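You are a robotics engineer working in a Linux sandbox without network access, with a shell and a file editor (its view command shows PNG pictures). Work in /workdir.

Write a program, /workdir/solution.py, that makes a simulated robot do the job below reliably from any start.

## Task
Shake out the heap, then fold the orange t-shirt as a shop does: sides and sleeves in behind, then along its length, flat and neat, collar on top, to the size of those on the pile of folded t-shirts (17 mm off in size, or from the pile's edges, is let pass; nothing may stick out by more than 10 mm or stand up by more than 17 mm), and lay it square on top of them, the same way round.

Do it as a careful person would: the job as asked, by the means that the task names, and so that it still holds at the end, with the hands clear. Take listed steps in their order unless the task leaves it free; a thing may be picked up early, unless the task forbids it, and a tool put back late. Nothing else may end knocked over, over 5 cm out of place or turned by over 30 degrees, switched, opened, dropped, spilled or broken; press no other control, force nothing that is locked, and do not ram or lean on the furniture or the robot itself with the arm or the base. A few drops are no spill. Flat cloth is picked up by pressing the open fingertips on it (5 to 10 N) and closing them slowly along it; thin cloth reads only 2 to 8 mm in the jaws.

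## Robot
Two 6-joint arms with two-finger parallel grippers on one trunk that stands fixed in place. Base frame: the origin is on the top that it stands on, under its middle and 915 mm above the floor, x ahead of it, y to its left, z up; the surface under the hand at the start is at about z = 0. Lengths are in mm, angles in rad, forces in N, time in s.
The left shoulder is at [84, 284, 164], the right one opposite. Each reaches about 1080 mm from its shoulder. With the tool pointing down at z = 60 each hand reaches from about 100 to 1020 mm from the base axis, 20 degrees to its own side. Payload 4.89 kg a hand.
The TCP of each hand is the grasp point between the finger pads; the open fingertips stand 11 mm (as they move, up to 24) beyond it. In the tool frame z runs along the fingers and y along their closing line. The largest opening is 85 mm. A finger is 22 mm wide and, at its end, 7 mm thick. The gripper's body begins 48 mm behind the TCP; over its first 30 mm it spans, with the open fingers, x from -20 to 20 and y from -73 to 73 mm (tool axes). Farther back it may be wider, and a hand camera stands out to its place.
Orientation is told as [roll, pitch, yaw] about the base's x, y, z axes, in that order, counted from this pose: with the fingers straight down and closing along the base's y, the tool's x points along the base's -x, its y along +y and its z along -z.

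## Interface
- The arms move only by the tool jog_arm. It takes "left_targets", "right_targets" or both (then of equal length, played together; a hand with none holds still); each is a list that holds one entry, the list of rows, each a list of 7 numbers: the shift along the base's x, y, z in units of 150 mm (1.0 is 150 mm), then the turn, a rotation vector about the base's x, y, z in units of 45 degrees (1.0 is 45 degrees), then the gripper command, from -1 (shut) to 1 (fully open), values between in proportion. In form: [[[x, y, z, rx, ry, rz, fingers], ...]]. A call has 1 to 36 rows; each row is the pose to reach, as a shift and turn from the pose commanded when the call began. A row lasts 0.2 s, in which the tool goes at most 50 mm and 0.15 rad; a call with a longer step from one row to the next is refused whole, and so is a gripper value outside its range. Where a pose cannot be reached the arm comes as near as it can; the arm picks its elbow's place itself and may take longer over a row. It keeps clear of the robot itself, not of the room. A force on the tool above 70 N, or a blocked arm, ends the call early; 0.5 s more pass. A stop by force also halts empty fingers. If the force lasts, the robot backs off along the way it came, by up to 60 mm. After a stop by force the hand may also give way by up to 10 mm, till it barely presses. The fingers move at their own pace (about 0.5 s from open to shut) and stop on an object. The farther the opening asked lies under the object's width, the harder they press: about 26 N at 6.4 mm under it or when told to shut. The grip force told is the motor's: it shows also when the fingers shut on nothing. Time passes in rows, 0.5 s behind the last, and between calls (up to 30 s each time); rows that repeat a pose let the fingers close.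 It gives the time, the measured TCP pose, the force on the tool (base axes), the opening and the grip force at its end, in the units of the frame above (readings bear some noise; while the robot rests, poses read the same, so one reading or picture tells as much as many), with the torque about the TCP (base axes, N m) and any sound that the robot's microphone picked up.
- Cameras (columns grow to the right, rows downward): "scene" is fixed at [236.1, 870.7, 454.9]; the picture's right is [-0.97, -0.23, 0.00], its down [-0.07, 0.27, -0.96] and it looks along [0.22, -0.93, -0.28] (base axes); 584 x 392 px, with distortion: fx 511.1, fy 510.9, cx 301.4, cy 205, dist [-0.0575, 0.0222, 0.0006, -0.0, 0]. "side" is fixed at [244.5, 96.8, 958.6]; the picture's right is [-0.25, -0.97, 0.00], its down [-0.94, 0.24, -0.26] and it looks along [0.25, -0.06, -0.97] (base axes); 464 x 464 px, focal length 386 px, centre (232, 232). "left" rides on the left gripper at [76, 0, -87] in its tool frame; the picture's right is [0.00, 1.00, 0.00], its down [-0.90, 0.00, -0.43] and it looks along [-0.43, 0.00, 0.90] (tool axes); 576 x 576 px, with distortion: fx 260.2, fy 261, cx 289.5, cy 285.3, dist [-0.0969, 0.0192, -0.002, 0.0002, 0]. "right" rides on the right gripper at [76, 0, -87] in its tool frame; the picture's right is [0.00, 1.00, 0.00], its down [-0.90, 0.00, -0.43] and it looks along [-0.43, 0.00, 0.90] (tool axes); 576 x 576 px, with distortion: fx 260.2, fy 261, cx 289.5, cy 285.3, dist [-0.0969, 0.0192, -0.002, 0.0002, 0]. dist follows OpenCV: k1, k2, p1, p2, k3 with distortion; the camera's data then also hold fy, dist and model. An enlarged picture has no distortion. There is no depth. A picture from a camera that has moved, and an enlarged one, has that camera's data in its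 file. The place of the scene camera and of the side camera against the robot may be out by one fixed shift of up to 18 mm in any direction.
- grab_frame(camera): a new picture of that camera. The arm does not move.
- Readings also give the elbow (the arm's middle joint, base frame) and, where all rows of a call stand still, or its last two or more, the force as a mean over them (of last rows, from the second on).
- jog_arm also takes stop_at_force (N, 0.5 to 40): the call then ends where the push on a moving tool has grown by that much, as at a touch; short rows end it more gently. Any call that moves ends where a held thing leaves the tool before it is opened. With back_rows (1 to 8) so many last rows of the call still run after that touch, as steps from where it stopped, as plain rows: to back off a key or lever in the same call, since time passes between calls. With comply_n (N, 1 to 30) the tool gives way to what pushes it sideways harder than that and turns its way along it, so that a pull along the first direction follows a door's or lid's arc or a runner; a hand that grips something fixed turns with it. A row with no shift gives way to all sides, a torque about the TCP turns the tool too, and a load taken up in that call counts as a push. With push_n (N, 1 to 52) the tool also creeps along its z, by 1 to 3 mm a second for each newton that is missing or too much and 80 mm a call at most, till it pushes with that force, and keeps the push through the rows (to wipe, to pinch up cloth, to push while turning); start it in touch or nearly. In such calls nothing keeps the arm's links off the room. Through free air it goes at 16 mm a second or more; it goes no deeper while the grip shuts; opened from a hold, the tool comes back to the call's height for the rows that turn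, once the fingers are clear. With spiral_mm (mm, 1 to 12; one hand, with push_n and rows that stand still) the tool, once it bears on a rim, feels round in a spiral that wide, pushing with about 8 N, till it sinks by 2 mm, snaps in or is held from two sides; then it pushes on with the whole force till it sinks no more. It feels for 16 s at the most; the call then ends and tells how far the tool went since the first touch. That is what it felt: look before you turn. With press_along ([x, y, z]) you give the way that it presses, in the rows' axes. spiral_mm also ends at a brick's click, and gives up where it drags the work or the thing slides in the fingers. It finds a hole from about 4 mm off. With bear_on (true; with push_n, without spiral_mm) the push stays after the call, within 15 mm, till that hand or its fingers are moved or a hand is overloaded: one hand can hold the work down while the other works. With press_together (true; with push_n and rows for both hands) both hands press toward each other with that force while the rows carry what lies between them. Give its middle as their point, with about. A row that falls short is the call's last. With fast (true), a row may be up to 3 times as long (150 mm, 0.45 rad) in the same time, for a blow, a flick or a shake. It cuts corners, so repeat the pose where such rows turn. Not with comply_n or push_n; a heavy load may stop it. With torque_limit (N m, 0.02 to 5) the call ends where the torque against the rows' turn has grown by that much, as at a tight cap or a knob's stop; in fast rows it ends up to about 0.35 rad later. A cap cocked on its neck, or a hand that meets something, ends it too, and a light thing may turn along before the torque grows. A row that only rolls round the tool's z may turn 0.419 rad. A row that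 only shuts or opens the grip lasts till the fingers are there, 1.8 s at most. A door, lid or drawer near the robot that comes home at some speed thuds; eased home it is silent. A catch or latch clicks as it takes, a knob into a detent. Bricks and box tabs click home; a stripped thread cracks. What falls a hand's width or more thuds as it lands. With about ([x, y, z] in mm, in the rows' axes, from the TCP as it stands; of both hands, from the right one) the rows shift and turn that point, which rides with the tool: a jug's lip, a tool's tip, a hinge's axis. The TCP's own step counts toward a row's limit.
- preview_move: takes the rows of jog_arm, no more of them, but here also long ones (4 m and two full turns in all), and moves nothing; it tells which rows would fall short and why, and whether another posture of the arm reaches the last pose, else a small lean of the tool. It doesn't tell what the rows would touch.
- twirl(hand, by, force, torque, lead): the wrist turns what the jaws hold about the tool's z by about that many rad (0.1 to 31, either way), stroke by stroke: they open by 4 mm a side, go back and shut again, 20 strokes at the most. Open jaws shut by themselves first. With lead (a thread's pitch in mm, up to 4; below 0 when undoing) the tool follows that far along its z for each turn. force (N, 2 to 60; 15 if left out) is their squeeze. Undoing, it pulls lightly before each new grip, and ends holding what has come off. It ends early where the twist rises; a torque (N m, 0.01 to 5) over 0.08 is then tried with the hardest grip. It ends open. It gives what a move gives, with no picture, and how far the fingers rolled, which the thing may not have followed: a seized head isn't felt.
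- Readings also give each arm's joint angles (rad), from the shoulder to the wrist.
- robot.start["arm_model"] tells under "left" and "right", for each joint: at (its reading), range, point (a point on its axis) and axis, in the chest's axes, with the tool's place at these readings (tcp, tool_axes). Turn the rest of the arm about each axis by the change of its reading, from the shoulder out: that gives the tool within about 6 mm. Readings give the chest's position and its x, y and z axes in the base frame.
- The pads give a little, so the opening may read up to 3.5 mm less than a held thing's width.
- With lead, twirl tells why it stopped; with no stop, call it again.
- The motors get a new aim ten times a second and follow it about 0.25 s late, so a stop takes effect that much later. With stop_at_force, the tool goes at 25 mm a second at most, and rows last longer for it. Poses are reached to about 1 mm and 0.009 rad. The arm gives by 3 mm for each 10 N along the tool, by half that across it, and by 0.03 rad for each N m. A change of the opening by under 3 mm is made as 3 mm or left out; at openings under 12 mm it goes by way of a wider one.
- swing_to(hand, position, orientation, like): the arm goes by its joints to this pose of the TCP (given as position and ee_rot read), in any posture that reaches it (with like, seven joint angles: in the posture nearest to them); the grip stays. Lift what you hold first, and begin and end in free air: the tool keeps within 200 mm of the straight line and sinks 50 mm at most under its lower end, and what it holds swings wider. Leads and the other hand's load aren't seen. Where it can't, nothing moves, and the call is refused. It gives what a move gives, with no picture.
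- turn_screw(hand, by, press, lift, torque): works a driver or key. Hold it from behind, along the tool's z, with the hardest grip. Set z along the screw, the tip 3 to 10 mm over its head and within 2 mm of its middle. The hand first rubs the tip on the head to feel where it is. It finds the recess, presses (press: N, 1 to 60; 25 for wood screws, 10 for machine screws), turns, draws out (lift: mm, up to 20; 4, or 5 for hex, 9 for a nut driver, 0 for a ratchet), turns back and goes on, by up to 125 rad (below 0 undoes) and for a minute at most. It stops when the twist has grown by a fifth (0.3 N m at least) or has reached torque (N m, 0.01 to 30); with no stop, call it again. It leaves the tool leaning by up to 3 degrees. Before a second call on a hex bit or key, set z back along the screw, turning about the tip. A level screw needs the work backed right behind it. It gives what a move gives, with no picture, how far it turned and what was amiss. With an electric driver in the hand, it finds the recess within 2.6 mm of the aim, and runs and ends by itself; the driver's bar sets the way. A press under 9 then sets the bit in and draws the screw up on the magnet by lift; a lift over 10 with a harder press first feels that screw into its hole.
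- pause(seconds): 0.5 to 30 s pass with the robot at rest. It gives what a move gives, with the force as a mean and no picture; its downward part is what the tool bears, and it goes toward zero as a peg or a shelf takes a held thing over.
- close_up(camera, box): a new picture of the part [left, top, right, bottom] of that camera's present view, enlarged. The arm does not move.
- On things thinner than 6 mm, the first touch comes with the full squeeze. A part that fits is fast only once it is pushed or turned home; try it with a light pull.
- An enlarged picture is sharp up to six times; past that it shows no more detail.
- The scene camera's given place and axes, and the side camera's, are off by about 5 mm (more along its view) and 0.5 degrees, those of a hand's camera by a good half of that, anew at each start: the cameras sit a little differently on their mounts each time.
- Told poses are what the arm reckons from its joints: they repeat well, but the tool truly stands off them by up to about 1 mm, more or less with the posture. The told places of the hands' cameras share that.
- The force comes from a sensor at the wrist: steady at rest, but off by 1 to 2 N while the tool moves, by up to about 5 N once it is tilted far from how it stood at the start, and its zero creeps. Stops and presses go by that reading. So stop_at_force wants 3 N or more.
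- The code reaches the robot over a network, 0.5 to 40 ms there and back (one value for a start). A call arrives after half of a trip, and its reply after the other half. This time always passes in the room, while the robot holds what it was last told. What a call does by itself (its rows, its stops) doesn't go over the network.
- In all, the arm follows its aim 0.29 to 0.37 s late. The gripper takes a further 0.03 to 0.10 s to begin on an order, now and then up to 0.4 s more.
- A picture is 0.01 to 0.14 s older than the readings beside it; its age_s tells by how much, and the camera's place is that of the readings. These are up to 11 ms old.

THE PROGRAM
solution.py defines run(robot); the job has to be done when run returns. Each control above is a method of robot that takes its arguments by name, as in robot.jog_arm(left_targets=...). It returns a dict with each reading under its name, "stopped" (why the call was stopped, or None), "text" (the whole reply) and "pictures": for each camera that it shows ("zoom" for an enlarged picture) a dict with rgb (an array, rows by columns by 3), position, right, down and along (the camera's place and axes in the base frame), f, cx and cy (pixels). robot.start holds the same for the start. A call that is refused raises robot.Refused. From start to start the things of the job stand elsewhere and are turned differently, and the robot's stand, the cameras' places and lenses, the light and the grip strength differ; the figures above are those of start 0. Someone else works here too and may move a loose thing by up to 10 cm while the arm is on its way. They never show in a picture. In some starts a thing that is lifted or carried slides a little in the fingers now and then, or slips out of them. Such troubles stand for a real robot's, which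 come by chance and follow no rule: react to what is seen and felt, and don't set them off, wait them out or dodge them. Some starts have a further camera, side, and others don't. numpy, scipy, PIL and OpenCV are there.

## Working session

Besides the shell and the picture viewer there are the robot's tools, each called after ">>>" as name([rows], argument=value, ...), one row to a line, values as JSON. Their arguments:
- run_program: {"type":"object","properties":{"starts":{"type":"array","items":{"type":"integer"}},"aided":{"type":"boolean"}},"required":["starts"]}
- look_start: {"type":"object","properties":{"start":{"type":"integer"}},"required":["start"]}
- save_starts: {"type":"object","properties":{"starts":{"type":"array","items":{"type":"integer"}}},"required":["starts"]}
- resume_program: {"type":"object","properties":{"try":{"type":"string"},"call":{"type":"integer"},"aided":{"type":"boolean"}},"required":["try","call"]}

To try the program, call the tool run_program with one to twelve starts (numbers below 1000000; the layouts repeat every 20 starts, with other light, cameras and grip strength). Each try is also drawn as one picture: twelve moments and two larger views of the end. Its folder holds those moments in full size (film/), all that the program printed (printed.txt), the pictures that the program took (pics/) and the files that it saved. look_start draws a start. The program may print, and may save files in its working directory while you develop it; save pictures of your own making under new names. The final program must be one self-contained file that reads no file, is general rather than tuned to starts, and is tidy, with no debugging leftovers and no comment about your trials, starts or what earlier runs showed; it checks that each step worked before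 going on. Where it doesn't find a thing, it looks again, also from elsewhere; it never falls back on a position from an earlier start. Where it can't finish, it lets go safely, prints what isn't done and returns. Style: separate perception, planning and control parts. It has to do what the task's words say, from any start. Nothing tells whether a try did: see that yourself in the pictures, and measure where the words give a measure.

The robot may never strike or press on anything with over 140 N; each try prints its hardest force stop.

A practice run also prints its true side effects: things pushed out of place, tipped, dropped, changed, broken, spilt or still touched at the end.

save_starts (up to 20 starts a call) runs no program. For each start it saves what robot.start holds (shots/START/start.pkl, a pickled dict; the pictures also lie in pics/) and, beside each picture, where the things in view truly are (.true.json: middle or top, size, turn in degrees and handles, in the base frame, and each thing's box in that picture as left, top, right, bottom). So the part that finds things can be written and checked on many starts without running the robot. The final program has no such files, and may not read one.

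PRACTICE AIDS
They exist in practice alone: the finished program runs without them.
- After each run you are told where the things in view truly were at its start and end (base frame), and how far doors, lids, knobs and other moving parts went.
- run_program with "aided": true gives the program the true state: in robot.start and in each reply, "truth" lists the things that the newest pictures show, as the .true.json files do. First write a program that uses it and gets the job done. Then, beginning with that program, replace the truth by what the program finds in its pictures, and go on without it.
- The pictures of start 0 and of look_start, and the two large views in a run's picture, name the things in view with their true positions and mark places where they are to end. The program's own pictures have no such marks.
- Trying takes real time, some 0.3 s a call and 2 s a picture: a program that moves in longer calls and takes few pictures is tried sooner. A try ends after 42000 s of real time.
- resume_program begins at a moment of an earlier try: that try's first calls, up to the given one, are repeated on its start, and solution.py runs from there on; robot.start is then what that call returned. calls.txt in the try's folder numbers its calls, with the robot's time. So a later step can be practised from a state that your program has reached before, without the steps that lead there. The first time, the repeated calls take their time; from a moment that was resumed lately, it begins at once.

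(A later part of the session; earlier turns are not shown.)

```bash
cd /workdir && cat src/c_arms.py src/d_plan.py
```

```text
# ---------------------------------------------------------------- planning
# A hand's state is [x, y, z, yaw, lean x, lean y, opening]: the fingers point down, turned by
# yaw about the vertical, then swung towards the horizontal direction lean by its length.

TOOL_DOWN = np.diag([-1.0, 1.0, -1.0])
OPEN = 85.0


def state(xy, z, yaw=0.0, opening=OPEN, lean=(0.0, 0.0)):
    return np.array([xy[0], xy[1], z, yaw, lean[0], lean[1], opening], float)


def changed(s, by=(0, 0, 0), **new):
    """A copy of a hand's state, shifted and with some of its parts replaced."""
    s = s.copy()
    s[:len(by)] += by
    for name, value in new.items():
        s[{"xy": slice(0, 2), "z": 2, "yaw": 3, "lean": slice(4, 6), "opening": 6}[name]] = value
    return s


def attitude(s):
    return Rotation.from_rotvec([s[5], -s[4], 0.0]) * Rotation.from_rotvec([0.0, 0.0, s[3]])


def tip_reach(opening):
    """How far the fingertips stand beyond the tool's point."""
    return float(np.interp(opening, [0, 15, 30, 45, 60, 85], [24.2, 24.2, 23.8, 21.8, 19.0, 10.9]))


def tip_of(s):
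    """The middle between the fingertips of a hand's state."""
    return s[:3] - attitude(s).apply([0, 0, tip_reach(s[6])])


def fingertips(point, yaw, lean=(0.0, 0.0), opening=0.0):
    """The state that puts the middle between the fingertips at a point."""
    s = state(point[:2], point[2], yaw, opening, lean)
    return changed(s, attitude(s).apply([0, 0, tip_reach(opening)]))


def eased(s):
    """A leaning hand's state, raised so that its lowest corner goes hardly deeper than an upright hand's."""
    dip = abs(attitude(s).as_matrix()[2, :2]) @ (11.0, s[6] / 2 + 3)
    return changed(s, (0, 0, max(dip - 3, 0)))


def gaps(a, a_radii, b, b_radii):
    """The least gap between two sets of capsules, each given by its two ends and its radius."""
    u, v = (a[:, 1] - a[:, 0])[:, None], (b[:, 1] - b[:, 0])[None]
    w = a[:, None, 0] - b[None, :, 0]
    uu, uv, vv = (u * u).sum(-1) + 1e-6, (u * v).sum(-1), (v * v).sum(-1) + 1e-6
    uw, vw = (u * w).sum(-1), (v * w).sum(-1)
    s = np.clip((uv * vw - vv * uw) / (uu * vv - uv * uv + 1e-6), 0, 1)
    t = np.clip((uv * s + vw) / vv, 0, 1)
    s = np.clip((uv * t - uw) / uu, 0, 1)
    return (np.linalg.norm(w + s[..., None] * u - t[..., None] * v, axis=-1) - a_radii[:, None] - b_radii).min(initial=np.inf)


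class Arm:
    """One arm, elbow up, as a chain of capsules."""

    RADII = np.array([62, 60, 50, 58, 42, 42, 42, 42, 26, 22, 16.0])
    POST, POST_RADIUS = np.array([[[0, 0, 0], [0, 0, 900.0]]]), np.array([45.0])
    FAR, LOW = 686.0, 90.0  # the hand does not go both that far ahead and that low: other things stand there

    def __init__(self, start, hand):
        model = start["arm_model"][hand]
        points = np.array(model["point"]) + start["chest position"]
        across = np.array(model["axis"][1])
        self.side, self.base = SIDE[hand], points[0]
        self.upper, self.fore = (np.linalg.norm(np.cross(points[j] - points[i], across)) for i, j in ((1, 3), (3, 4)))
        self.offsets = (points[[1, 4, 5]] - self.base) @ across
        self.things = np.zeros((0, 4))
        self.link = abs((points[6] - points[5]) @ model["axis"][5])
        self.tool = (np.array(model["tcp"]) + start["chest position"] - points[5]) @ model["tool_axes"][2]

    def shape(self, s):
        """The capsules for a hand's state, and the room left to the arm's own limits."""
        p = s[:3]
        x, y, z = (attitude(s).as_matrix() @ TOOL_DOWN).T
        wrist = p - self.tool * z
        radius = np.linalg.norm((wrist - self.base)[:2])
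        azimuth = heading(wrist - self.base) - np.arcsin(np.clip(self.offsets[2] / radius, -1, 1))
        out = np.array([np.cos(azimuth), np.sin(azimuth), 0.0])
        across = np.array([-out[1], out[0], 0.0])
        ahead = unit(np.cross(z, across))
        knee = wrist - self.link * ahead
        r, h = (knee - self.base) @ out, knee[2] - self.base[2]
        span = np.hypot(r, h)
        bend = np.arccos(np.clip((span ** 2 - self.upper ** 2 - self.fore ** 2) / (2 * self.upper * self.fore), -1, 1))
        slope = np.arctan2(r, h) - np.arctan2(self.fore * np.sin(bend), self.upper + self.fore * np.cos(bend))
        elbow = self.base + self.upper * (np.sin(slope) * out + [0, 0, np.cos(slope)])
        root = knee + across * (self.offsets[1] - self.offsets[2])
        offset, knuckle = self.offsets[0] * across, (38 + 0.12 * s[6]) * y
        parts = np.array([
            (self.base * [1, 1, 0], self.base), (self.base, self.base + offset), (self.base + offset, elbow + offset),
            (elbow + offset, elbow), (elbow, root), (root + 15 * self.side * across, knee),
            (knee - 15 * ahead, wrist), (wrist - 15 * z, p - 85 * z),
            (p - 55 * z + knuckle, p - 55 * z - knuckle), (p - 95 * z + 30 * x, p - 95 * z + 76 * x),
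            (p + s[6] / 2 * y, p - s[6] / 2 * y)])
        roll = np.arctan2(-x @ np.cross(ahead, z), -x @ ahead)
        roll = s[3] - azimuth + wrap(roll - s[3] + azimuth)
        room = min(self.upper + self.fore - span + 5, span - 145, radius - abs(self.offsets[2]),
                   200 * (3.05 - abs(roll)), 200 * (slope + 1.6), 100 * (0.95 - abs(z @ across)),
                   gaps(parts[5:], self.RADII[5:], parts[:3], self.RADII[:3]),
                   gaps(parts[2:], self.RADII[2:], self.POST, self.POST_RADIUS) + 10,
                   (parts[4:10, :, 2].min(1) - self.RADII[4:10]).min() + 10,
                   (np.maximum(self.FAR - parts[7:, :, 0], parts[7:, :, 2] - self.LOW) - self.RADII[7:, None]).min(),
                   gaps(parts[6:], self.RADII[6:], np.stack([self.things[:, :3]] * 2, 1), self.things[:, 3]))
        return parts, room


def route(start, legs, step):
    """Both hands' rows through the legs. A leg gives states by hand, and may set its "step" or "rows"."""
    rows = {hand: [start[hand]] for hand in HANDS}
    for leg in legs:
        moves = {hand: leg.get(hand, rows[hand][-1]) - rows[hand][-1] for hand in HANDS}
        pace, twist = leg.get("step", step), 0.42 if step > 50 else 0.14
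        need = max(max(np.linalg.norm(m[:3]) / pace, (abs(m[3]) + np.linalg.norm(m[4:6])) / twist) for m in moves.values())
        count = max(int(np.ceil(need - 1e-6)), leg.get("rows", 1))
        for hand in HANDS:
            first = rows[hand][-1]
            rows[hand] += [changed(first + moves[hand] * k / count, opening=(first + moves[hand])[6]) for k in range(1, count + 1)]
    return {hand: np.array(rows[hand][1:]) for hand in HANDS}


def apart(a, b):
    """The gap between two arms' capsules; the robot wants more of it round the shoulders, upper arms and fingers."""
    radii = Arm.RADII + np.r_[0, 18, 14, np.zeros(7), 6]
    return gaps(a, radii, b, radii) - 5


class Body:
    """Both arms, for telling how much room a path leaves them."""

    SAFE, AMPLE = 12.0, 24.0

    def __init__(self, start):
        self.arms = {hand: Arm(start, hand) for hand in HANDS}
        self.things = {}

    def avoid(self, where, points, radius):
        self.things[where] = np.c_[points, np.full(len(points), radius)]
        for arm in self.arms.values():
            arm.things = np.vstack(list(self.things.values()))

    def strain(self, room):
        return max(self.AMPLE + 4 - room, 0) ** 2 / 100 + max(self.SAFE + 2 - room, 0) ** 2 / 2

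    def rooms(self, path, lag=1):
        """The room in each row, also if one arm runs so many rows behind the other."""
        shapes = {hand: [self.arms[hand].shape(s) for s in path[hand]] for hand in HANDS}
        rooms, count = [room for hand in HANDS for _, room in shapes[hand]], len(path["left"])
        for i in range(count):
            for j in range(max(i - lag, 0), min(i + lag + 1, count)):
                rooms.append(apart(shapes["left"][i][0], shapes["right"][j][0]) + (0 if i == j else 15))
        return np.array(rooms)

    def room(self, plan):
        legs = [{hand: leg[hand] for hand in HANDS if hand in leg} for leg in plan.legs()]
        return self.rooms(route(legs[0], legs, 90.0), 0).min()

    def safe(self, groups):
        """The safe plans, group by group: those with ample room in their order, then the others by their room."""
        for plans in groups:
            tight = []
            for plan in plans:
                room = self.room(plan)
                if room > self.AMPLE:
                    yield plan
                elif room > self.SAFE:
                    tight.append((room, plan))
            yield from (plan for _, plan in sorted(tight, key=lambda entry: -entry[0]))


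MIDDLE = np.array([353.0, 45.0])  # of the free counter between the arms
AHEAD, LEFT = np.eye(2)


def parked(hand):
    return state((380, SIDE[hand] * 430), 430)


def viewpoint(hand):
    return state(MIDDLE + [32, SIDE[hand] * 190], 470)


class Grip:
    """A hold on the cloth's edge: one finger bears on the cloth, the other sweeps the edge up against it."""

    def __init__(self, edge, out, bite=20.0, gap=12.0, slants=(0.06, 0.06), thickness=1.0, clearance=16.0):
        self.anchor, self.out, self.opening = edge - bite * out, out, bite + gap
        self.slants, self.thickness, self.clearance = slants, thickness, clearance
        self.lean, self.press, self.yaw = -out * slants[1], 2.0, 0.0

    def pose(self, share, lift=0.0):
        """The hand's state with that share of the opening left."""
        opening, slant = share * self.opening, np.interp(share, (0.5, 1), self.slants[::-1])
        press = self.press * np.interp(share, (0, 0.25), (0, 1))
        z = max((opening + 3) * np.sin(slant), self.thickness) - press
        across = np.r_[self.out * np.cos(slant), -np.sin(slant)]
        return fingertips(np.r_[self.anchor, z + lift] + across * max(opening, 2) / 2, self.yaw, -self.out * slant, opening)

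    def hover(self):
        return self.pose(1.0, self.clearance + 30)

    def firmer(self):
        grip = copy.copy(self)
        grip.anchor, grip.opening, grip.press = self.anchor - 8 * self.out, self.opening + 10, self.press + 1
        return grip


class Pinch(Grip):
    """A hold on top of the cloth. Both fingers close alike, so that they do not drag what lies under it."""

    def pose(self, share, lift=0.0):
        return fingertips(np.r_[self.anchor, lift], self.yaw, opening=share * self.opening)


def with_yaws(grips, spin=0.0):
    """The grips, by hand, with each choice of yaws that lets the fingers close across the edge."""
    def choices(hand):
        easy = -SIDE[hand] * 0.7 - spin / 2
        first = easy + wrap(2 * (heading(normal(grips[hand].out)) - easy)) / 2
        return first, first - np.pi * np.sign(first - easy + 1e-9)

    for yaws in itertools.product(*map(choices, grips)):
        chosen = {hand: copy.copy(grip) for hand, grip in grips.items()}
        for grip, yaw in zip(chosen.values(), yaws):
            grip.yaw = yaw
        yield chosen


def let_fall(ends, opening, wipe=0.0):
    """Legs that open the outer fingers, so that the held edge falls, and wipe it flat. ends: hand -> point, way, yaw, lean."""
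    def leg(onward, lift):
        return {hand: eased(fingertips(point + np.r_[way * (opening / 2 - 2 + onward), lift], yaw, lean, opening))
                for hand, (point, way, yaw, lean) in ends.items()}

    return [{**leg(0, 1), "rows": 3}, *[{**leg(wipe, 1), "step": 14}] * (wipe > 0), {**leg(wipe, 12), "rows": 2}, leg(wipe, 45)]


class Plan:
    """Grips to make, stages of legs to run while holding, and legs that let go."""

    STEP = 45.0

    def __init__(self, grips):
        self.grips = grips

    def stages(self):
        return []

    def release(self):
        return []

    def legs(self):
        hover = {hand: self.grips[hand].hover() if hand in self.grips else parked(hand) for hand in HANDS}
        closing = [{hand: grip.pose(*step) for hand, grip in self.grips.items()} for step in ((1.0, 14.0), (1.0,), (0.5,), (0.0,))]
        return [hover, *closing, *itertools.chain(*self.stages()), *self.release()]


class Dangle(Plan):
    """One hand shakes the shirt out in the air and trails it on the counter towards its own side."""

    STEP = 140.0

    def __init__(self, grips):
        self.grips, (self.hand,) = grips, grips
        self.end = state((330, SIDE[self.hand] * 300), 60, opening=0)

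    def stages(self):
        hand, side = self.hand, SIDE[self.hand]
        lifted = self.grips[hand].pose(0, np.interp(self.grips[hand].anchor[1], (280, 380), (150, 430)))
        top = state((330, -side * 170), 620, -side * 1.05, 0, turn(-side * 0.96)[:, 0] * 0.78)
        yield [{hand: lifted, "step": 75}, {hand: top, "step": 110}, *({hand: changed(top, (0, 0, dz))} for dz in (60, -70, 60, -70, 60, -40)),
               {hand: changed(top, (0, -side * 50, -80)), "rows": 2}, {hand: self.end, "step": 80}]

    def release(self):
        return [{self.hand: changed(self.end, opening=50), "rows": 2}, {self.hand: changed(self.end, (0, 0, 60), opening=50)}]


def reaching(hand, point, yaw):
    """The state for fingertips at a point; high up on the other arm's side, the hand leans to reach it."""
    lean = np.interp(-SIDE[hand] * point[1], (80, 280), (0, 0.45)) * np.interp(point[2], (100, 400), (0, 1))
    return fingertips(point, yaw, lean * np.array([0.4, -SIDE[hand]]))


class Relay(Plan):
    """Both hands lift the shirt, shake it taut between them and trail it flat on the counter.

    A short stroke the other way first turns drooping sleeves and corners to the side that ends on top.
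    """

    STEP, STROKE, REST = 110.0, 220.0, 8.0

    def __init__(self, grips, spin, drag, end, hang, span, slide=25.0, stroke=True):
        self.grips, self.spin, self.drag, self.end, self.hang, self.span = grips, spin, drag, end, hang, span
        self.between = grips["left"].anchor - grips["right"].anchor
        self.start = grips["right"].anchor + self.between / 2
        self.touch = np.clip(end - drag * (hang + slide), (135, -300), (600, 270))
        self.stroke = self.STROKE * stroke

    def hands(self, middle, z, share=1.0):
        span = np.linalg.norm(self.between) * (1 - share) + self.span * share
        half = turn(self.spin * share) @ unit(self.between) * span / 2
        return {hand: reaching(hand, np.r_[middle + SIDE[hand] * half, z], grip.yaw + self.spin * share) for hand, grip in self.grips.items()}

    def stages(self):
        over, top = self.touch + self.drag * 200, self.hang + 75
        yield [self.hands(self.start, 70, 0.0), *(self.hands(self.start + (over - self.start) * k, 70 + (top - 70) * k, k)
                                                  for k in np.linspace(0, 1, 6)[1:])]
        legs = [self.hands(over, top + dz) for dz in (40, -45, 40, -45, 40, 0)]
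        if self.stroke:
            legs += [{**self.hands(over, self.hang + 20), "rows": 3}, {**self.hands(self.touch, self.hang - self.stroke), "step": 70}]
        yield legs + [{**self.hands(self.touch, self.hang + 20), "rows": 5}, {"rows": 2},
                      {**self.hands(self.end - self.drag * 20, 28), "step": 70}, {**self.hands(self.end, self.REST), "rows": 2}]
< truncated lines 319-395 >
...y bring each sleeve to its full reach from the body's middle line."""
    middle = outline.points[outline.points[:, 0] > outline.middle[0]].mean(0)
    for grips in sleeve_grips(outline, 22.0):
        pulls = {hand: np.clip(SLEEVE_TIP[0] - 14 - (grip.anchor - middle) @ grip.out, 10, 90) for hand, grip in grips.items()}
        yield [Stretch(chosen, pulls) for chosen in with_yaws(grips)]


def hem_edges(outline, lay, bare):
    """The places to hold the hem, next to its corners; None if the outline has no such corners, or no bare ones if asked."""
    corners = []
    for side in (1, -1):
        site, out = HEM_CORNER * [side, 1], side * lay.across - lay.up
        near = outline.edge[np.linalg.norm(outline.edge - lay.flat(site), axis=1) < (32 if bare else 75)]
        if not len(near) or bare and lay.layered(site + [-25 * side, 10], 20) and lay.layered(site + [-15 * side, 0], 26):
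            return None
        corners.append(near[np.argmax(near @ out)])
    along = unit(corners[0] - corners[1])
    if not 230 < np.linalg.norm(corners[0] - corners[1]) < 335 or not bare and abs(outline.depth(np.linspace(*corners, 12))).max() > 25:
        return None
    return [outline.rim(corner + 30 * lay.up - 12 * side * along, -lay.up) for corner, side in zip(corners, (1, -1))]


def shoulder_edges(outline, lay, sites, slack, bare):
    """The places on the outline to hold sites on the shoulders; None if they lie off by more than slack, or not bare if asked."""
    edges = [outline.rim(lay.flat(site) - (slack + 10) * lay.up, lay.up) for site in sites]
    for site, edge in zip(sites, edges):
        stretch = lay.flat(EDGE[np.linalg.norm(EDGE - site, axis=1) < 30])
        if np.linalg.norm(edge - lay.flat(site)) > slack or bare and (lay.layered(site, 26) or np.mean(abs(outline.depth(stretch))) > 8):
            return None
    return edges


def relays(lay, sites, edges, layouts):
    """Relays by two sites on the hem or on the shoulders. A layout is the collar's heading, the middle and whether to turn over."""
    if edges is None:
        return
    sign = 1 if sites[0][1] > -LENGTH / 2 else -1
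    from_middle = sign * (np.mean(sites, 0)[1] + LENGTH / 2) - 20
    span = min(np.linalg.norm(sites[0] - sites[1]) + 2, np.linalg.norm(edges[0] - edges[1]) + 28)
    for angle, middle, over in layouts:
        spin, drag = wrap(angle - heading(lay.up) + np.pi * over), sign * turn(angle)[:, 0]
        for slide, order in itertools.product((25.0,) if sign < 0 else (90.0, 40.0), (edges, edges[::-1])):
            first = askew(order[0] - order[1])
            if max(abs(first), abs(first + spin)) < 2.2:
                yield [Relay(grips, spin, drag, middle + drag * from_middle, LENGTH / 2 + from_middle, span, slide)
                       for grips in with_yaws({hand: Grip(edge, sign * lay.up) for hand, edge in zip(HANDS, order)}, spin)]


def edge_relays(outline, lay, done):
    """Relays that bring the shirt nearer to lying flat and face down with its collar towards the robot, best first."""
    def crosswise(easier):
        layouts = [(angle, MIDDLE + shift, over) for angle, shift in ((1.47, [12, 15]), (-1.85, [22, -35])) for over in (False, True)]
        return sorted(layouts, key=lambda layout: abs(wrap(layout[0] - heading(lay.up) + np.pi * layout[2])) - 0.5 * easier * layout[0])

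    def by_hem(bare):
        sites = [(HEM_CORNER - [15, 0]) * [side, 1] for side in (1, -1)]
        return relays(lay, sites, hem_edges(outline, lay, bare), [(np.pi, MIDDLE, outline.shows_front)] + crosswise(-1))

    def by_shoulders(slack, bare):
        for places in ((125, -125), (125, -90), (90, -125), (90, -90), (125, -70), (70, -125)):
            sites = [np.array([u, np.interp(abs(u), *HALF_PATTERN[[6, 5, 4]].T)]) for u in places]
            yield from relays(lay, sites, shoulder_edges(outline, lay, sites, slack, bare), crosswise(1))

    yield from by_hem(not done or lay.matched < 600)
    for slack, bare in ((14, True), (14, False), (35, False)):
        yield from by_shoulders(slack, bare)
    yield from by_hem(False)


def flattenings(outline, lay, done):
    """What to do next with a shirt that does not lie flat yet, after the plans that are done.

    Where trailing it by the hem leaves creases, the sleeves are drawn apart; if that is not enough, it is shaken out by them.
    """
    last = done[-1] if done else None
    if isinstance(last, Relay) and last.drag @ AHEAD > 0.9 and not outline.shows_front:
        yield from stretches(outline)
    if isinstance(last, Stretch):
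        for grips in sleeve_grips(outline, 30.0):
            yield from tip_relays(grips, {}, 6.0)
    if lay.matched > 380:
        yield from edge_relays(outline, lay, done)


def lies_flat(outline, lay, stretched):
    """Whether the shirt lies flat, face down and in place. The more often they were drawn apart, the more the sleeves may be tucked in."""
    in_place = lay.up @ AHEAD < -0.96 and np.linalg.norm(lay.flat((0, -LENGTH / 2)) - MIDDLE) < 35
    off = abs(outline.depth(lay.flat(EDGE[BODY_EDGE]))).max()
    return in_place and not outline.shows_front and off < 14 and lay.matched - 12 * off > 1100 - 25 * stretched


class Fold(Plan):
    """Both hands turn a part of the shirt over a line and lay it on the rest. The line runs through a point, across out."""

    def __init__(self, grips, through, out, rest, rise, wipe):
        self.grips, self.through, self.out, self.rest, self.rise, self.wipe = grips, through, out, rest, rise, wipe

    def point(self, grip, angle):
        radius = (grip.anchor - self.through) @ self.out
        return np.r_[grip.anchor - self.out * radius * (1 - np.cos(angle)), self.rise * radius * np.sin(angle) + self.rest * angle / np.pi]

    def hands(self, angle):
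        return {hand: fingertips(self.point(grip, angle), grip.yaw, grip.lean * np.cos(angle)) for hand, grip in self.grips.items()}

    def stages(self):
        yield [self.hands(angle) for angle in np.linspace(0, np.pi, 11)[1:]]

    def release(self):
        ends = {hand: (self.point(grip, np.pi), -self.out, grip.yaw, -grip.lean) for hand, grip in self.grips.items()}
        return let_fall(ends, 32.0, self.wipe)


SIDE_LOSS, LENGTH_LOSS = 5.0, 11.0  # a fold's outer edge ends this far short of where the cloth is mirrored
TAPER = 0.026  # the sides run together towards the hem, so that its half hides under the collar's


def side_folds(outline, lay, side, half_width):
    """Folds of one side and its sleeve, held at the hem's corner and at the cuff."""
    out, chest = side * lay.across, SLEEVE_TIP[1] - 12
    through = lay.flat((side * (half_width + SIDE_LOSS), chest))
    for cuff in (chest, chest - 20):
        edges = [outline.rim(lay.flat((side * 110, v)), out) for v in (HEM_CORNER[1] + 15, cuff)]
        yield [Fold(grips, through, unit(out - TAPER * lay.up), 10.0, 0.8, 0.0) for order in (edges, edges[::-1])
               for grips in with_yaws({hand: Grip(edge, out) for hand, edge in zip(HANDS, order)})]


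def shoulder_corners(outline, block, inset=14.0):
    """Points on the shoulders of a folded shirt, next to its sides, by hand."""
    corners = {}
    for hand in HANDS:
        aside = block.left * np.sign(block.left @ LEFT) * SIDE[hand]
        corners[hand] = outline.rim(outline.rim(block.at(block.length / 2 - 55), aside) - aside * inset, block.up)
    return corners


LENGTH_RISE, LENGTH_BITE, LENGTH_REST, LENGTH_WIPE = 0.68, 32.0, 22.0, 20.0


def length_folds(outline, strip, length):
    """Folds of the collar's half on the hem's half."""
    through = strip.at(strip.length / 2 - length - LENGTH_LOSS)
    grips = {hand: Grip(corner, strip.up, LENGTH_BITE, 14.0, (0.08, 0.12), 3.0) for hand, corner in shoulder_corners(outline, strip).items()}
    for wipe in (LENGTH_WIPE, 0.0):
        yield [Fold(chosen, through, strip.up, LENGTH_REST, LENGTH_RISE, wipe) for chosen in with_yaws(grips)]


class Carry(Plan):
    """Both hands lift the folded shirt by its open end and trail it on the pile.

    Its phase is -3 where it first hangs, -2 beside the pile, -1 over it, 0 at the first touch and 1 when it lies.
    """

    PHASES = np.r_[-3:-0.9:0.5, -0.6, -0.3, 0:1.01:0.125]
    STEP, BULGE, ROLL, REST, SAG = 40.0, 0.7, 5.0, 11.0, 16.0

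    def __init__(self, grips, packet, pile, body):
        self.grips, self.packet, self.pile = grips, packet, pile
        self.spin = wrap(heading(pile.up) - heading(packet.up))
        self.hang = np.mean([(grip.anchor - packet.middle) @ packet.up for grip in grips.values()]) + packet.length / 2
        self.aside = {hand: (grip.anchor - packet.middle) @ packet.left for hand, grip in grips.items()}
        self.places = np.array([packet.at(-packet.length / 2), pile.middle + [30, -170], pile.at(5), pile.at(-packet.length / 2)])
        self.path = []
        for phase in self.PHASES[::-1]:
            self.path.insert(0, self.leaning(body, phase, *self.path[:1]))

    def turned(self, phase):
        return self.spin * np.interp(phase, (-3, -1), (0, 1))

    def point(self, phase, aside):
        """A point on the line between the hands, as if they did not lean."""
        place = [np.interp(phase, (-3, -2, -1, 0), part) for part in self.places.T] + turn(self.turned(phase)) @ self.packet.left * aside
        if phase <= 0:
            return np.r_[place, self.pile.top + self.hang + np.interp(phase, (-0.3, 0), (22, 0))]
        shares = np.array([phase, 1 - phase])
        onward, up = (1 - self.BULGE) * shares + self.BULGE * np.sin(shares * np.pi / 2)
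        return np.r_[place + self.pile.up * onward * (self.hang + self.ROLL), self.pile.top + self.REST + up * (self.hang - self.REST)]

    def hand(self, hand, phase, lean):
        point = self.point(phase, self.aside[hand])
        point[:2] -= self.pile.up * self.SAG * np.sin(lean[0]) * np.interp(phase, (0, 1), (1, 0))
        return eased(fingertips(point, self.grips[hand].yaw + self.turned(phase), turn(heading(self.pile.up)) @ lean))

    def leaning(self, body, phase, following=None):
        """Both hands at a phase, leaning just enough to keep the arms clear of each other, of things and of the hanging shirt."""
        easy, spread = np.interp(phase, (-2, 0, 1), (0, -0.75, 0)), 3 if following else 8
        edges = np.array([(self.point(phase, aside), self.point(min(phase, 0), aside) - [0, 0, self.hang])
                          for aside in (self.packet.width / 2, -self.packet.width / 2)])
        options = {hand: [] for hand in HANDS}
        for hand in HANDS:
            near = following[hand][4:6] @ turn(heading(self.pile.up)) if following else 0.0
            other = following and body.arms[OTHER[hand]].shape(following[OTHER[hand]])[0]
            for step in itertools.product(range(-spread, spread + 1), repeat=2):
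                lean = near + 0.1 * np.array(step)
                pose = self.hand(hand, phase, lean)
                releasing = [] if following else [leg[hand] for leg in self.opening({hand: pose})]
                shapes, rooms = zip(*map(body.arms[hand].shape, [pose] + releasing))
                brush = min(gaps(shapes[0][:3], Arm.RADII[:3], edges, 15.0), 0)
                cost = (lean - (easy, 0)) ** 2 @ (1, 2) + 0.005 * np.dot(step, step) + body.strain(min(rooms)) + brush ** 2 / 300
                options[hand].append((cost + (body.strain(apart(shapes[0], other) + 13) if following else 0), pose, shapes))
        best, least = None, np.inf
        for left, right in sorted(itertools.product(*options.values()), key=lambda pair: pair[0][0] + pair[1][0])[:1500]:
            if left[0] + right[0] > least:
                break
            cost = left[0] + right[0] + body.strain(min(map(apart, left[2][::2], right[2][::2])))
            if cost < least:
                best, least = {"left": left[1], "right": right[1]}, cost
        return best

    def rising(self, share):
        angle = share * np.pi / 2
        shift = np.r_[-self.packet.up * self.hang * (1 - np.cos(angle)), 6 + self.hang * np.sin(angle) * (0.75 + 0.25 * share)]
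        return {hand: fingertips(np.r_[grip.anchor, 0] + shift, grip.yaw, grip.lean * (1 - share))
                for hand, grip in self.grips.items()}

    def opening(self, states):
        legs = let_fall({hand: (self.point(1, self.aside[hand]), self.pile.up, s[3], s[4:6]) for hand, s in states.items()}, 26.0)
        out = {hand: changed(s, -30 * self.pile.left * (s[4:6] @ self.pile.left)) for hand, s in legs.pop().items()}
        return legs + [out, {hand: changed(s, np.r_[-40 * self.pile.up, 50]) for hand, s in out.items()}]

    def stages(self):
        yield [*map(self.rising, (0.2, 0.4, 0.6, 0.8))]
        yield [self.rising(1.0)] + self.path[:5] + [{**leg, "step": 20} for leg in self.path[5:7]]
        yield [{**leg, "step": step} for leg, step in zip(self.path[7:], itertools.chain((10, 6, 8), itertools.repeat(30)))]

    def release(self):
        return self.opening(self.path[-1])

    def putting_back(self):
        """Legs that undo the first stage."""
        ends = {hand: (np.r_[grip.anchor, 14], self.packet.up, grip.yaw, grip.lean) for hand, grip in self.grips.items()}
        return [*map(self.rising, (0.6, 0.4, 0.2, 0.05))] + let_fall(ends, 32.0, 12.0)


def carries(outline, packet, hem, pile, body):
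    """Carries by the shoulders and the hem under them, which lies at a point.

    Laying the shirt a little farther on keeps the hands off the left shoulder, a deeper bite keeps them off the pile's far end.
    """
    corners = shoulder_corners(outline, packet)
    for depth, onward in ((35, 0), (35, 3), (46, 0), (35, 6), (60, 0), (48, 6), (35, 10)):
        goal = Block(pile.at(onward), pile.up, pile.width, pile.length, pile.top)
        bites = {hand: min(depth + np.clip((corner - hem) @ packet.up, 0, 32), OPEN - 12) for hand, corner in corners.items()}
        for slants in ((0.14, 0.22), (0.1, 0.12), (0.04, 0.06)):
            grips = {hand: Grip(corner, packet.up, bites[hand], 12.0, slants, 7.0) for hand, corner in corners.items()}
            choices = [chosen for chosen in with_yaws(grips) if body.room(Plan(chosen)) > body.SAFE]
            if choices:
                yield (Carry(chosen, packet, goal, body) for chosen in choices)
                break


class Pat(Plan):
    """The left hand presses down a spot of the shirt on the pile."""

    def __init__(self, spot, pile, yaw, lean):
        self.ready, self.above, self.down = (
            {"left": fingertips(np.r_[xy, pile.top + z], yaw, lean, 35.0), "right": parked("right")}
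            for xy, z in ((pile.at(30), 160), (spot, 50), (spot, 5)))

    def legs(self):
        return [self.ready, self.above, self.down]


def pats(spot, pile):
    for slant in (0.0, 0.2, 0.4, 0.6):
        yield [Pat(spot, pile, yaw, turn(yaw) @ AHEAD * slant * sign) for sign in (-1, 1) for yaw in (0.0, -0.8, 0.8, -1.6)]
```

```bash
cd /workdir && sed -n 140,222p src/d_plan.py
```

```text
            legs += [{**self.hands(over, self.hang + 20), "rows": 3}, {**self.hands(self.touch, self.hang - self.stroke), "step": 70}]
        yield legs + [{**self.hands(self.touch, self.hang + 20), "rows": 5}, {"rows": 2},
                      {**self.hands(self.end - self.drag * 20, 28), "step": 70}, {**self.hands(self.end, self.REST), "rows": 2}]

    def release(self):
        ends = {}
        for hand, s in self.hands(self.end, 0).items():
            grip = self.grips[hand]
            way = turn(self.spin) @ grip.out
            ends[hand] = np.r_[s[:2], self.REST], way * (-1 if way @ self.drag < -0.7 else 1), s[3], (0, 0)
        return let_fall(ends, 32.0)


class Stretch(Plan):
    """Both hands draw the sleeves apart, just over the counter, each by its pull at most."""

    LEANS = {"left": (-0.25, 0.0), "right": (0.0, 0.0)}  # the left hand comes close to its shoulder

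    def __init__(self, grips, pulls):
        self.grips = grips
        self.ends = {hand: grip.anchor + grip.out * pulls[hand] for hand, grip in grips.items()}

    def hands(self, places, z=22.0):
        return {hand: fingertips(np.r_[places[hand], z], grip.yaw, self.LEANS[hand]) for hand, grip in self.grips.items()}

    def stages(self):
        yield [self.hands({hand: grip.anchor for hand, grip in self.grips.items()})]
        yield [self.hands(self.ends)]

    def release(self):
        slack = {hand: self.ends[hand] - 3 * grip.out for hand, grip in self.grips.items()}
        ends = {hand: (np.r_[slack[hand], 9], grip.out, grip.yaw, self.LEANS[hand]) for hand, grip in self.grips.items()}
        return [self.hands(slack, 9.0)] + let_fall(ends, 32.0)


def askew(between):
    """How far the line from the right hand to the left one is turned from the robot's own."""
    return wrap(heading(between) - np.pi / 2)


def tip_grip(outline, point):
    return Grip(*outline.tip(point), bite=30.0, gap=16.0)


def dangles(outline, skip):
    """Dangles by the shirt's tips, those that stand out most first, after skipping so many."""
    tips = outline.tips()[:6]
    for tip in tips[skip:] + tips[:skip]:
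        for hand in HANDS[::1 if tip[1] > 150 else -1]:
            yield map(Dangle, with_yaws({hand: tip_grip(outline, tip)}))


def fetches(outline):
    """Dangles by a pinch on top of a shirt that lies on other things."""
    for way in (AHEAD, AHEAD - LEFT, -LEFT):
        edge = outline.rim(outline.middle, unit(way))
        yield map(Dangle, with_yaws({"left": Pinch(edge - 15 * unit(way), unit(way), 30.0, 15.0, clearance=100.0)}))


def tip_relays(grips, held, slack):
    """Relays by two far tips of the shirt, drawn apart by slack; held is the grip, by hand, that is already made."""
    both = {**grips, **held}
    between = both["left"].anchor - both["right"].anchor
    for x in (-108, -93, -78, -58, -38):
        yield [Relay({**both, **chosen}, -askew(between), -AHEAD, MIDDLE + [x, -35], 320.0, np.linalg.norm(between) + slack, stroke=False)
               for chosen in with_yaws(grips, -askew(between))]


def sleeve_grips(outline, bite):
    """Choices of grips on both sleeves of a shirt that lies with its collar towards the robot, first where it is widest."""
    def ends(back):
        return [outline.rim(outline.middle - back * AHEAD, SIDE[hand] * LEFT, 300.0) for hand in HANDS]

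    widest = max(np.arange(40, 150, 5), key=lambda back: np.linalg.norm(np.subtract(*ends(back))))
    for back in widest - np.arange(0, 61, 15):
        yield {hand: Grip(end, SIDE[hand] * LEFT, bite) for hand, end in zip(HANDS, ends(back))}


def stretches(outline):
    """Stretches that may bring each sleeve to its full reach from the body's middle line."""
    middle = outline.points[outline.points[:, 0] > outline.middle[0]].mean(0)
    for grips in sleeve_grips(outline, 22.0):
        pulls = {hand: np.clip(SLEEVE_TIP[0] - 14 - (grip.anchor - middle) @ grip.out, 10, 90) for hand, grip in grips.items()}
```

```bash
cd /workdir && cat src/e_rig.py src/f_job.py
```

```text
# ---------------------------------------------------------------- control

class Rig:
    """Moves both hands along checked paths and keeps track of what they were told."""

    def __init__(self, robot):
        self.robot, self.reply, self.body = robot, robot.start, Body(robot.start)
        self.at = {hand: state((0, 0), 0, opening=min(OPEN, robot.start[hand + "_width"])) for hand in HANDS}
        self.adopt_measured()

    def adopt_measured(self):
        for hand in HANDS:
            turned = Rotation.from_euler("xyz", self.reply[hand + "_ee_rot"])
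            fingers = turned.apply([0, 0, -1.0])
            s = changed(self.at[hand], lean=unit(fingers[:2]) * np.arccos(np.clip(-fingers[2], -1, 1)))
            s[:3] = self.reply[hand + "_position"]
            s[3] += (attitude(s).inv() * turned).as_rotvec()[2]
            self.at[hand] = s

    def width(self, hand):
        return self.reply[hand + "_width"]

    def holds(self, hand):
        return self.at[hand][6] < 5 and self.width(hand) > 0.6

    def picture(self, hand):
        return self.robot.grab_frame(camera=hand)["pictures"][hand]

    def close_up(self, hand, point, half):
        """An enlarged picture of what lies round a point."""
        picture = self.picture(hand)
        middle, reach = project(picture, point), half * picture["f"] / np.linalg.norm(point - picture["position"])
        box = np.clip([middle - reach, middle + reach], 0, picture["rgb"].shape[1::-1]).astype(int)
        return self.robot.close_up(camera=hand, box=box.ravel().tolist())["pictures"]["zoom"]

    def clear(self, path):
        return self.body.rooms(path).min() >= min(Body.SAFE - 4, self.body.rooms(route(self.at, [{}], 1.0)).min() - 1)

    def reaches(self, legs, step):
        """Whether the robot itself finds nothing against the legs, once it is at the first one."""
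        path, lead = route(legs[0], legs, step), 5
        for first in range(0, len(path["left"]), 30):
            states = {hand: [*np.linspace(self.at[hand], path[hand][first], lead)[1:], *path[hand][first:first + 31]] for hand in HANDS}
            with contextlib.suppress(self.robot.Refused):
                text = self.robot.preview_move(**self.targets(states))["text"]
                if any(int(row) > lead for rows in re.findall(r"fall short: row ([\d, ]+)", text) for row in re.findall(r"\d+", rows)):
                    return False
        return True

    def play(self, path, **options):
        """Runs a path. Gives why it ended early, or None."""
        moving = [hand for hand in HANDS if not np.allclose(path[hand], self.at[hand])] or HANDS
        done, count = 0, len(path["left"])
        while done < count:
            end = min(done + 36, count)
            while max(abs(path[hand][done:end, 3] - self.at[hand][3]).max() for hand in moving) > 2.6:
                end -= 1
            try:
                self.reply = self.robot.jog_arm(**self.targets({hand: path[hand][done:end] for hand in moving}), **options)
            except self.robot.Refused as refusal:
                return str(refusal)
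            self.at = {hand: path[hand][end - 1].copy() for hand in HANDS}
            trouble = self.reply["stopped"] or ("out of reach" if "out of reach" in self.reply["text"] else None)
            if trouble:
                self.reply = self.robot.pause(seconds=0.5)
                self.adopt_measured()
                return trouble
            done = end
        return None

    def targets(self, states):
        """States, by hand, as the rows that the robot takes."""
        def row(s, origin):
            turned = (attitude(s) * attitude(origin).inv()).as_rotvec()
            return np.r_[(s[:3] - origin[:3]) / 150, turned / (np.pi / 4), np.clip(s[6] / OPEN * 2 - 1, -1, 1)].tolist()

        return {hand + "_targets": [[row(s, self.at[hand]) for s in states[hand]]] for hand in states}

    def move(self, *legs, step=45.0, **options):
        """Runs the legs if they are clear; steps of over 50 mm make a fast move."""
        path = route(self.at, legs, step)
        if not self.clear(path):
            raise Setback("the arms have no room for a move")
        trouble = self.play(path, **options, **({"fast": True} if step > 50 else {}))
        if trouble and "stop_at_force" not in options:
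            self.back_off(path)
            raise Setback(trouble)
        return trouble

    def back_off(self, path):
        """After a stop, goes a few rows back along the path."""
        row = np.argmin(sum(np.linalg.norm(path[hand][:, :3] - self.at[hand][:3], axis=1) for hand in HANDS))
        self.play(route(self.at, [{hand: changed(path[hand][max(row - 2, 0)], opening=self.at[hand][6]) for hand in HANDS}], 30.0))

    def travel(self, goals, step=110.0):
        """Takes free hands to their goals: together, in turn, or by way of their own sides."""
        raised = {hand: changed(self.at[hand], z=max(self.at[hand][2], 110)) for hand in goals}
        above = {hand: changed(goals[hand], z=max(goals[hand][2], 110)) for hand in goals}
        aside = {hand: state((380, SIDE[hand] * 330), 380, opening=goals[hand][6]) for hand in goals}
        in_turn = [[{hand: above[hand]} for hand in order if hand in goals] for order in (HANDS, HANDS[::-1])]
        for middle in ([above], *in_turn, [aside, above], *([aside, *legs] for legs in in_turn)):
            legs, now = [], dict(self.at)
            for leg in (raised, *middle, goals):
                if not all(np.allclose(s, now[hand]) for hand, s in leg.items()):
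                    legs.append(leg)
                    now.update(leg)
            if not legs:
                return
            if self.clear(route(self.at, legs, step)):
                self.move(*legs, step=step)
                return
        raise Setback("the arms have no way to a place")


COUNTER, AROUND, BESIDE = Grid((60, 644), (-400, 400)), Grid((220, 680), (-400, 330)), Grid((60, 560), (280, 800))
PILE_VIEWS = (((400, 420), (380, 620)), ((340, 400), (320, 660)), ((470, 380), (440, 600)))
OFF_SIZE, OFF_EDGE, STICK_OUT, STAND_UP = 17.0, 17.0, 10.0, 17.0  # what the task lets pass
SIZE_DOUBT, RISE_DOUBT = 3.0, 3.0  # what the pictures may miss
MARGINS = (1.0, 1.0, 0.0, 0.0, 0.0, 0.0)  # kept to these limits, attempt by attempt
TIME = 1200.0  # no new attempt begins after so many seconds


class Hands:
    """Looking, gripping and running plans."""

    def __init__(self, robot):
        self.rig = Rig(robot)
        self.body = self.rig.body

    def counter_views(self, shift=(0, 0, 0)):
        self.rig.travel({hand: changed(viewpoint(hand), shift) for hand in HANDS})
        return [self.rig.picture(hand) for hand in HANDS]

    def pile_views(self, places=PILE_VIEWS[0]):
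        pictures = []
        for place in places:
            self.rig.travel({"left": state(place, 380), "right": viewpoint("right")})
            pictures.append(self.rig.picture("left"))
        return pictures

    def close_views(self, block, z):
        pictures = []
        for shift in ((150, -70), (150, 70), (50, 0)):
            self.rig.travel({"left": state(block.middle + shift, z + 340), "right": parked("right")})
            pictures.append(self.rig.close_up("left", np.r_[block.middle, z], 170))
        return pictures

    def feel_top(self, pile):
        """The pile's height, felt with a fingertip."""
        above = fingertips(np.r_[pile.at(40, 20), pile.top + 30], 0.0, opening=15.0)
        self.rig.travel({"left": above})
        touched = self.rig.move({"left": changed(above, (0, 0, -45))}, step=5.0, stop_at_force=3.0)
        top = self.rig.at["left"][2] - tip_reach(15) + 1 if touched else pile.top + 10
        self.rig.move({"left": above})
        return top

    def choose(self, groups):
        return next((plan for plan in self.body.safe(groups) if self.rig.reaches(plan.legs(), plan.STEP)), None)

    def plan(self, groups):
        plan = self.choose(groups)
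        if plan is None:
            raise Setback("the arms cannot reach the shirt")
        return plan

    def touch_down(self, grips):
        """Sets the open fingers on the cloth. Gives how much higher than planned each hand has to stay."""
        lifts = {hand: 0.0 for hand in grips}
        self.rig.move({hand: grip.pose(1.0, grip.clearance) for hand, grip in grips.items()})
        while grips:
            stop = self.rig.move({hand: grip.pose(1.0) for hand, grip in grips.items()}, step=5.0, stop_at_force=12.0)
            stopped = [hand for hand in grips if stop and hand + " hand" in stop]
            lifts.update({hand: max(self.rig.at[hand][2] - grips[hand].pose(1.0)[2] - 2, 0) for hand in stopped})
            grips = {hand: grip for hand, grip in grips.items() if stopped and hand not in stopped}
        return lifts

    def pinch(self, grips):
        """Makes the grips; a hand that gets too little cloth tries again, deeper and firmer."""
        self.rig.travel({hand: grips[hand].hover() if hand in grips else parked(hand) for hand in HANDS if not self.rig.holds(hand)})
        for _ in range(3):
            lifts = self.touch_down(grips)
            self.rig.move(*({hand: grip.pose(share, lifts[hand]) for hand, grip in grips.items()} for share in (0.75, 0.5, 0.25, 0, 0)))
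            grips = {hand: grip.firmer() for hand, grip in grips.items() if self.rig.width(hand) < 1.15}
            if not grips:
                return
            self.rig.move({"rows": 3, **{hand: changed(self.rig.at[hand], (0, 0, 4), opening=grip.opening) for hand, grip in grips.items()}},
                          {hand: grip.hover() for hand, grip in grips.items()})
        raise Setback("the fingers do not get hold of the cloth")

    def run_stage(self, plan, legs):
        self.rig.move(*legs, step=plan.STEP)
        if not all(map(self.rig.holds, plan.grips)):
            raise Setback("the cloth slipped from the fingers")

    def finish(self, plan, first=0):
        for stage in list(plan.stages())[first:]:
            self.run_stage(plan, stage)
        self.rig.move(*plan.release())

    def perform(self, plan):
        self.pinch(plan.grips)
        self.finish(plan)

    def stretch(self, plan):
        """Performs a stretch, which ends where the cloth comes taut."""
        lifting, drawing = plan.stages()
        self.pinch(plan.grips)
        self.run_stage(plan, lifting)
        self.rig.move(*drawing, step=4.0, stop_at_force=4.0)
        plan.ends = {hand: tip_of(self.rig.at[hand])[:2] for hand in HANDS}
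        self.rig.move(*plan.release())

    def pat(self, plan):
        self.rig.travel(plan.ready)
        self.rig.move(plan.above)
        self.rig.move(plan.down, step=5.0, stop_at_force=8.0)
        self.rig.move(plan.above, plan.ready)

    def open(self, hands):
        self.rig.play(route(self.rig.at, [{"rows": 3, **{hand: changed(self.rig.at[hand], (0, 0, 5), opening=50) for hand in hands}}], 5.0))

    def let_go(self):
        """Opens the fingers; what they hold in the air, one hand first trails on the counter."""
        hand = next((hand for hand in HANDS if self.rig.holds(hand) and self.rig.at[hand][2] > 95), None)
        try:
            if hand:
                self.open([OTHER[hand]])
                self.rig.travel({hand: changed(self.rig.at[hand], z=430), OTHER[hand]: changed(self.rig.at[OTHER[hand]], z=430)}, 70.0)
                self.rig.travel({hand: state((330, -SIDE[hand] * 40), 480, opening=0), OTHER[hand]: parked(OTHER[hand])}, 70.0)
                self.rig.travel({hand: state((330, SIDE[hand] * 220), 60, opening=0)}, 70.0)
        except Setback as setback:
            print("Letting go here:", setback)
        self.open([hand for hand in HANDS if self.rig.at[hand][6] < 20])
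        with contextlib.suppress(Setback):
            self.rig.travel({hand: viewpoint(hand) for hand in HANDS})


class Job(Hands):
    """The steps of the task, each one checked before the next."""

    def __init__(self, robot):
        super().__init__(robot)
        self.shakes, self.margin, self.last_chance, self.others = 0, 0.0, False, np.False_

    def demand(self, what, measure, limit):
        if measure > limit - self.margin:
            if not self.last_chance:
                raise Setback(f"{what} by {measure:.0f} mm")
            print(f"Not as asked: {what} by {measure:.0f} mm")

    def find_pile(self):
        for places in PILE_VIEWS:
            pictures = self.pile_views(places)
            pile = find_pile(pictures, BESIDE)
            if pile is not None:
                self.body.avoid("beyond the pile", things_round(pile, pictures, BESIDE), -4.0)
                self.others = orange_things(pictures, BESIDE, pile.top + 20)
                return pile
        raise Setback("the pile was not found")

    def find_shirt(self):
        """The shirt's outline on the counter; from the pile, the shirt is first fetched back."""
        for shift, places in zip(((0, 0, 0), (0, 0, 0), (60, 0, 90), (0, -80, 90), (0, 0, 0)), itertools.cycle(PILE_VIEWS)):
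            with contextlib.suppress(Setback):
                pictures = self.counter_views(shift)
                outline = Outline(pictures, COUNTER)
                if "on the counter" not in self.body.things:
                    self.body.avoid("on the counter", things_on(AROUND, pictures, outline), -20.0)
                return outline
            try:
                self.perform(self.plan(fetches(Outline(self.pile_views(places), BESIDE, 50.0, 0.0, self.others))))
            except Setback:
                self.let_go()
        raise Setback("the shirt was not found")

    def shake_out(self, outline):
        """Dangles the shirt by one tip after another till it lies long, then spreads it between two."""
        plans, self.shakes = dangles(outline, self.shakes % 3), self.shakes + 1
        for enough in (420, 380, 380, 300):
            plan = self.plan(plans)
            self.pinch(plan.grips)
            self.run_stage(plan, next(plan.stages()))
            held, hand = plan.hand, OTHER[plan.hand]
            self.rig.travel({hand: viewpoint(hand)})
            outline = Outline([self.rig.picture(hand)], COUNTER)
            reach = np.linalg.norm(outline.edge - plan.end[:2], axis=1)
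            grips = [{hand: tip_grip(outline, tip)} for tip in outline.edge[np.argsort(-reach)[:24:4]]]
            relay = reach.max() > enough and self.choose(tip_relays(grips[0], {held: Grip(plan.end[:2], SIDE[held] * LEFT, 0.0)}, 20.0))
            if relay:
                self.pinch({hand: relay.grips[hand]})
                return self.finish(relay)
            self.rig.move(*plan.release())
            plans = (map(Dangle, with_yaws(grip)) for grip in grips)
        raise Setback("the shirt does not come apart")

    def spread(self, pile):
        """Brings the shirt to lie flat, face down, with its collar towards the robot."""
        stretched, done = 0, []
        while self.rig.reply["clock"] < TIME + 200:
            outline, plan = self.find_shirt(), None
            if outline.area > 45000:
                lay = read_lay(outline)
                if lies_flat(outline, lay, stretched) and self.choose(side_folds(outline, lay, 1, pile.width / 2)):
                    return outline, lay
                plan = self.choose(flattenings(outline, lay, done)) if len(done) < 10 else None
            done = [] if plan is None else done + [plan]
            try:
                if plan is None:
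                    self.shake_out(outline)
                elif isinstance(plan, Stretch):
                    stretched += 1
                    self.stretch(plan)
                else:
                    self.perform(plan)
            except Setback:
                self.let_go()
        raise Setback("the shirt does not lie flat")

    def fold_sides(self, outline, lay, pile):
        half_width = aim = pile.width / 2 - 5.5
        for side in (1, -1):
            self.perform(self.plan(side_folds(outline, lay, side, aim)))
            outline = Outline(self.counter_views(), COUNTER, 6.0)
            lay = snug(outline, lay)
            reached = [side * lay.own(outline.rim(lay.flat((0, v)), side * lay.across))[0] for v in np.arange(-260, -50, 25)]
            aim = half_width + (half_width - np.median(reached)) / 2
        strip = box_round(outline.points, lay.up)
        self.demand("the width is off", abs(strip.width + 5 - pile.width), OFF_SIZE)
        self.demand("a side sticks out", ragged(outline, strip), STICK_OUT + 5)
        return outline, strip

    def check_shape(self, outline, packet, pile, off_size=OFF_SIZE):
        self.demand("the width is off", abs(packet.width - pile.width), off_size)
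        self.demand("the length is off", abs(packet.length - pile.length), off_size)
        self.demand("a side sticks out", ragged(outline, packet), STICK_OUT)
        self.demand("the hem sticks out", 12 - shoulder_drop(outline, packet), STICK_OUT)

    def see_packet(self, up, pile):
        outline = Outline(self.counter_views(), COUNTER, 13.0)
        packet = box_round(outline.filled(), up)
        self.check_shape(outline, packet, pile)
        return outline, packet

    def fold_length(self, outline, strip, pile):
        self.perform(self.plan(length_folds(outline, strip, pile.length - 4)))
        return self.see_packet(-strip.up, pile)

    def carry(self, outline, packet, hem, pile):
        """Lays the folded shirt on the pile. If the hem stays behind, it is put back and gripped deeper."""
        for deeper in (0, 8, 16):
            plan = self.plan(carries(outline, packet, hem - packet.up * deeper, pile, self.body))
            self.pinch(plan.grips)
            self.run_stage(plan, next(plan.stages()))
            if not any(cloth_near(self.rig.picture(hand), COUNTER, grip.anchor, grip.out) for hand, grip in plan.grips.items()):
                return self.finish(plan, 1)
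            self.rig.move(*plan.putting_back(), step=plan.STEP)
            outline, packet = self.see_packet(packet.up, pile)
        raise Setback("the fingers do not get hold of all layers")

    def see_laid(self, pile, slack):
        pictures = self.pile_views()
        outline = Outline(pictures, BESIDE, pile.top + 12, 0.0, self.others)
        laid = box_round(outline.filled(), pile.up)
        short = max(-overhangs(outline, pile).min(), pile_showing(pictures, BESIDE, laid, pile.top - 10))
        self.check_shape(outline, laid, pile, OFF_SIZE - SIZE_DOUBT + slack)
        self.demand("the shirt sticks out over the pile", overhangs(outline, pile).max(), STICK_OUT + slack)
        self.demand("the shirt is short of the pile's edge", short, OFF_EDGE - SIZE_DOUBT / 2 + slack)
        return laid

    def press_flat(self, laid, pile):
        """Pats down what stands up, and looks again."""
        for least in (5.0, 8.0, 9.5, 11.0, np.inf):
            relief = Relief(self.close_views(laid, pile.top + 15), laid, pile.top)
            plans = [self.choose(pats(spot, pile)) for spot in itertools.islice(relief.bumps(least), 5)]
            if not any(plans):
                break
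            for plan in filter(None, plans):
                self.pat(plan)
        self.demand("the shirt stands up", relief.rise.max(), STAND_UP - RISE_DOUBT)

    def attempt(self, pile):
        outline, strip = self.fold_sides(*self.spread(pile), pile)
        hem = hem_line(outline, strip)
        outline, packet = self.fold_length(outline, strip, pile)
        top, pile = pile.top, self.find_pile()
        pile.top = top
        self.carry(outline, packet, hem, pile)
        self.press_flat(self.see_laid(pile, 3.0), pile)
        self.see_laid(pile, 0.0)

    def do(self):
        pile = self.find_pile()
        pile.top = self.feel_top(pile)
        for count, self.margin in enumerate(MARGINS, 1):
            self.last_chance = count == len(MARGINS) or self.rig.reply["clock"] > TIME
            try:
                return self.attempt(pile)
            except Setback as setback:
                if self.last_chance:
                    raise
                print("Starting over:", setback)
                self.let_go()


def run(robot):
    job = Job(robot)
    try:
        job.do()
    except (Setback, robot.Refused) as reason:
        print("Not done: the shirt does not lie folded on the pile as asked;", reason)
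        job.let_go()
```

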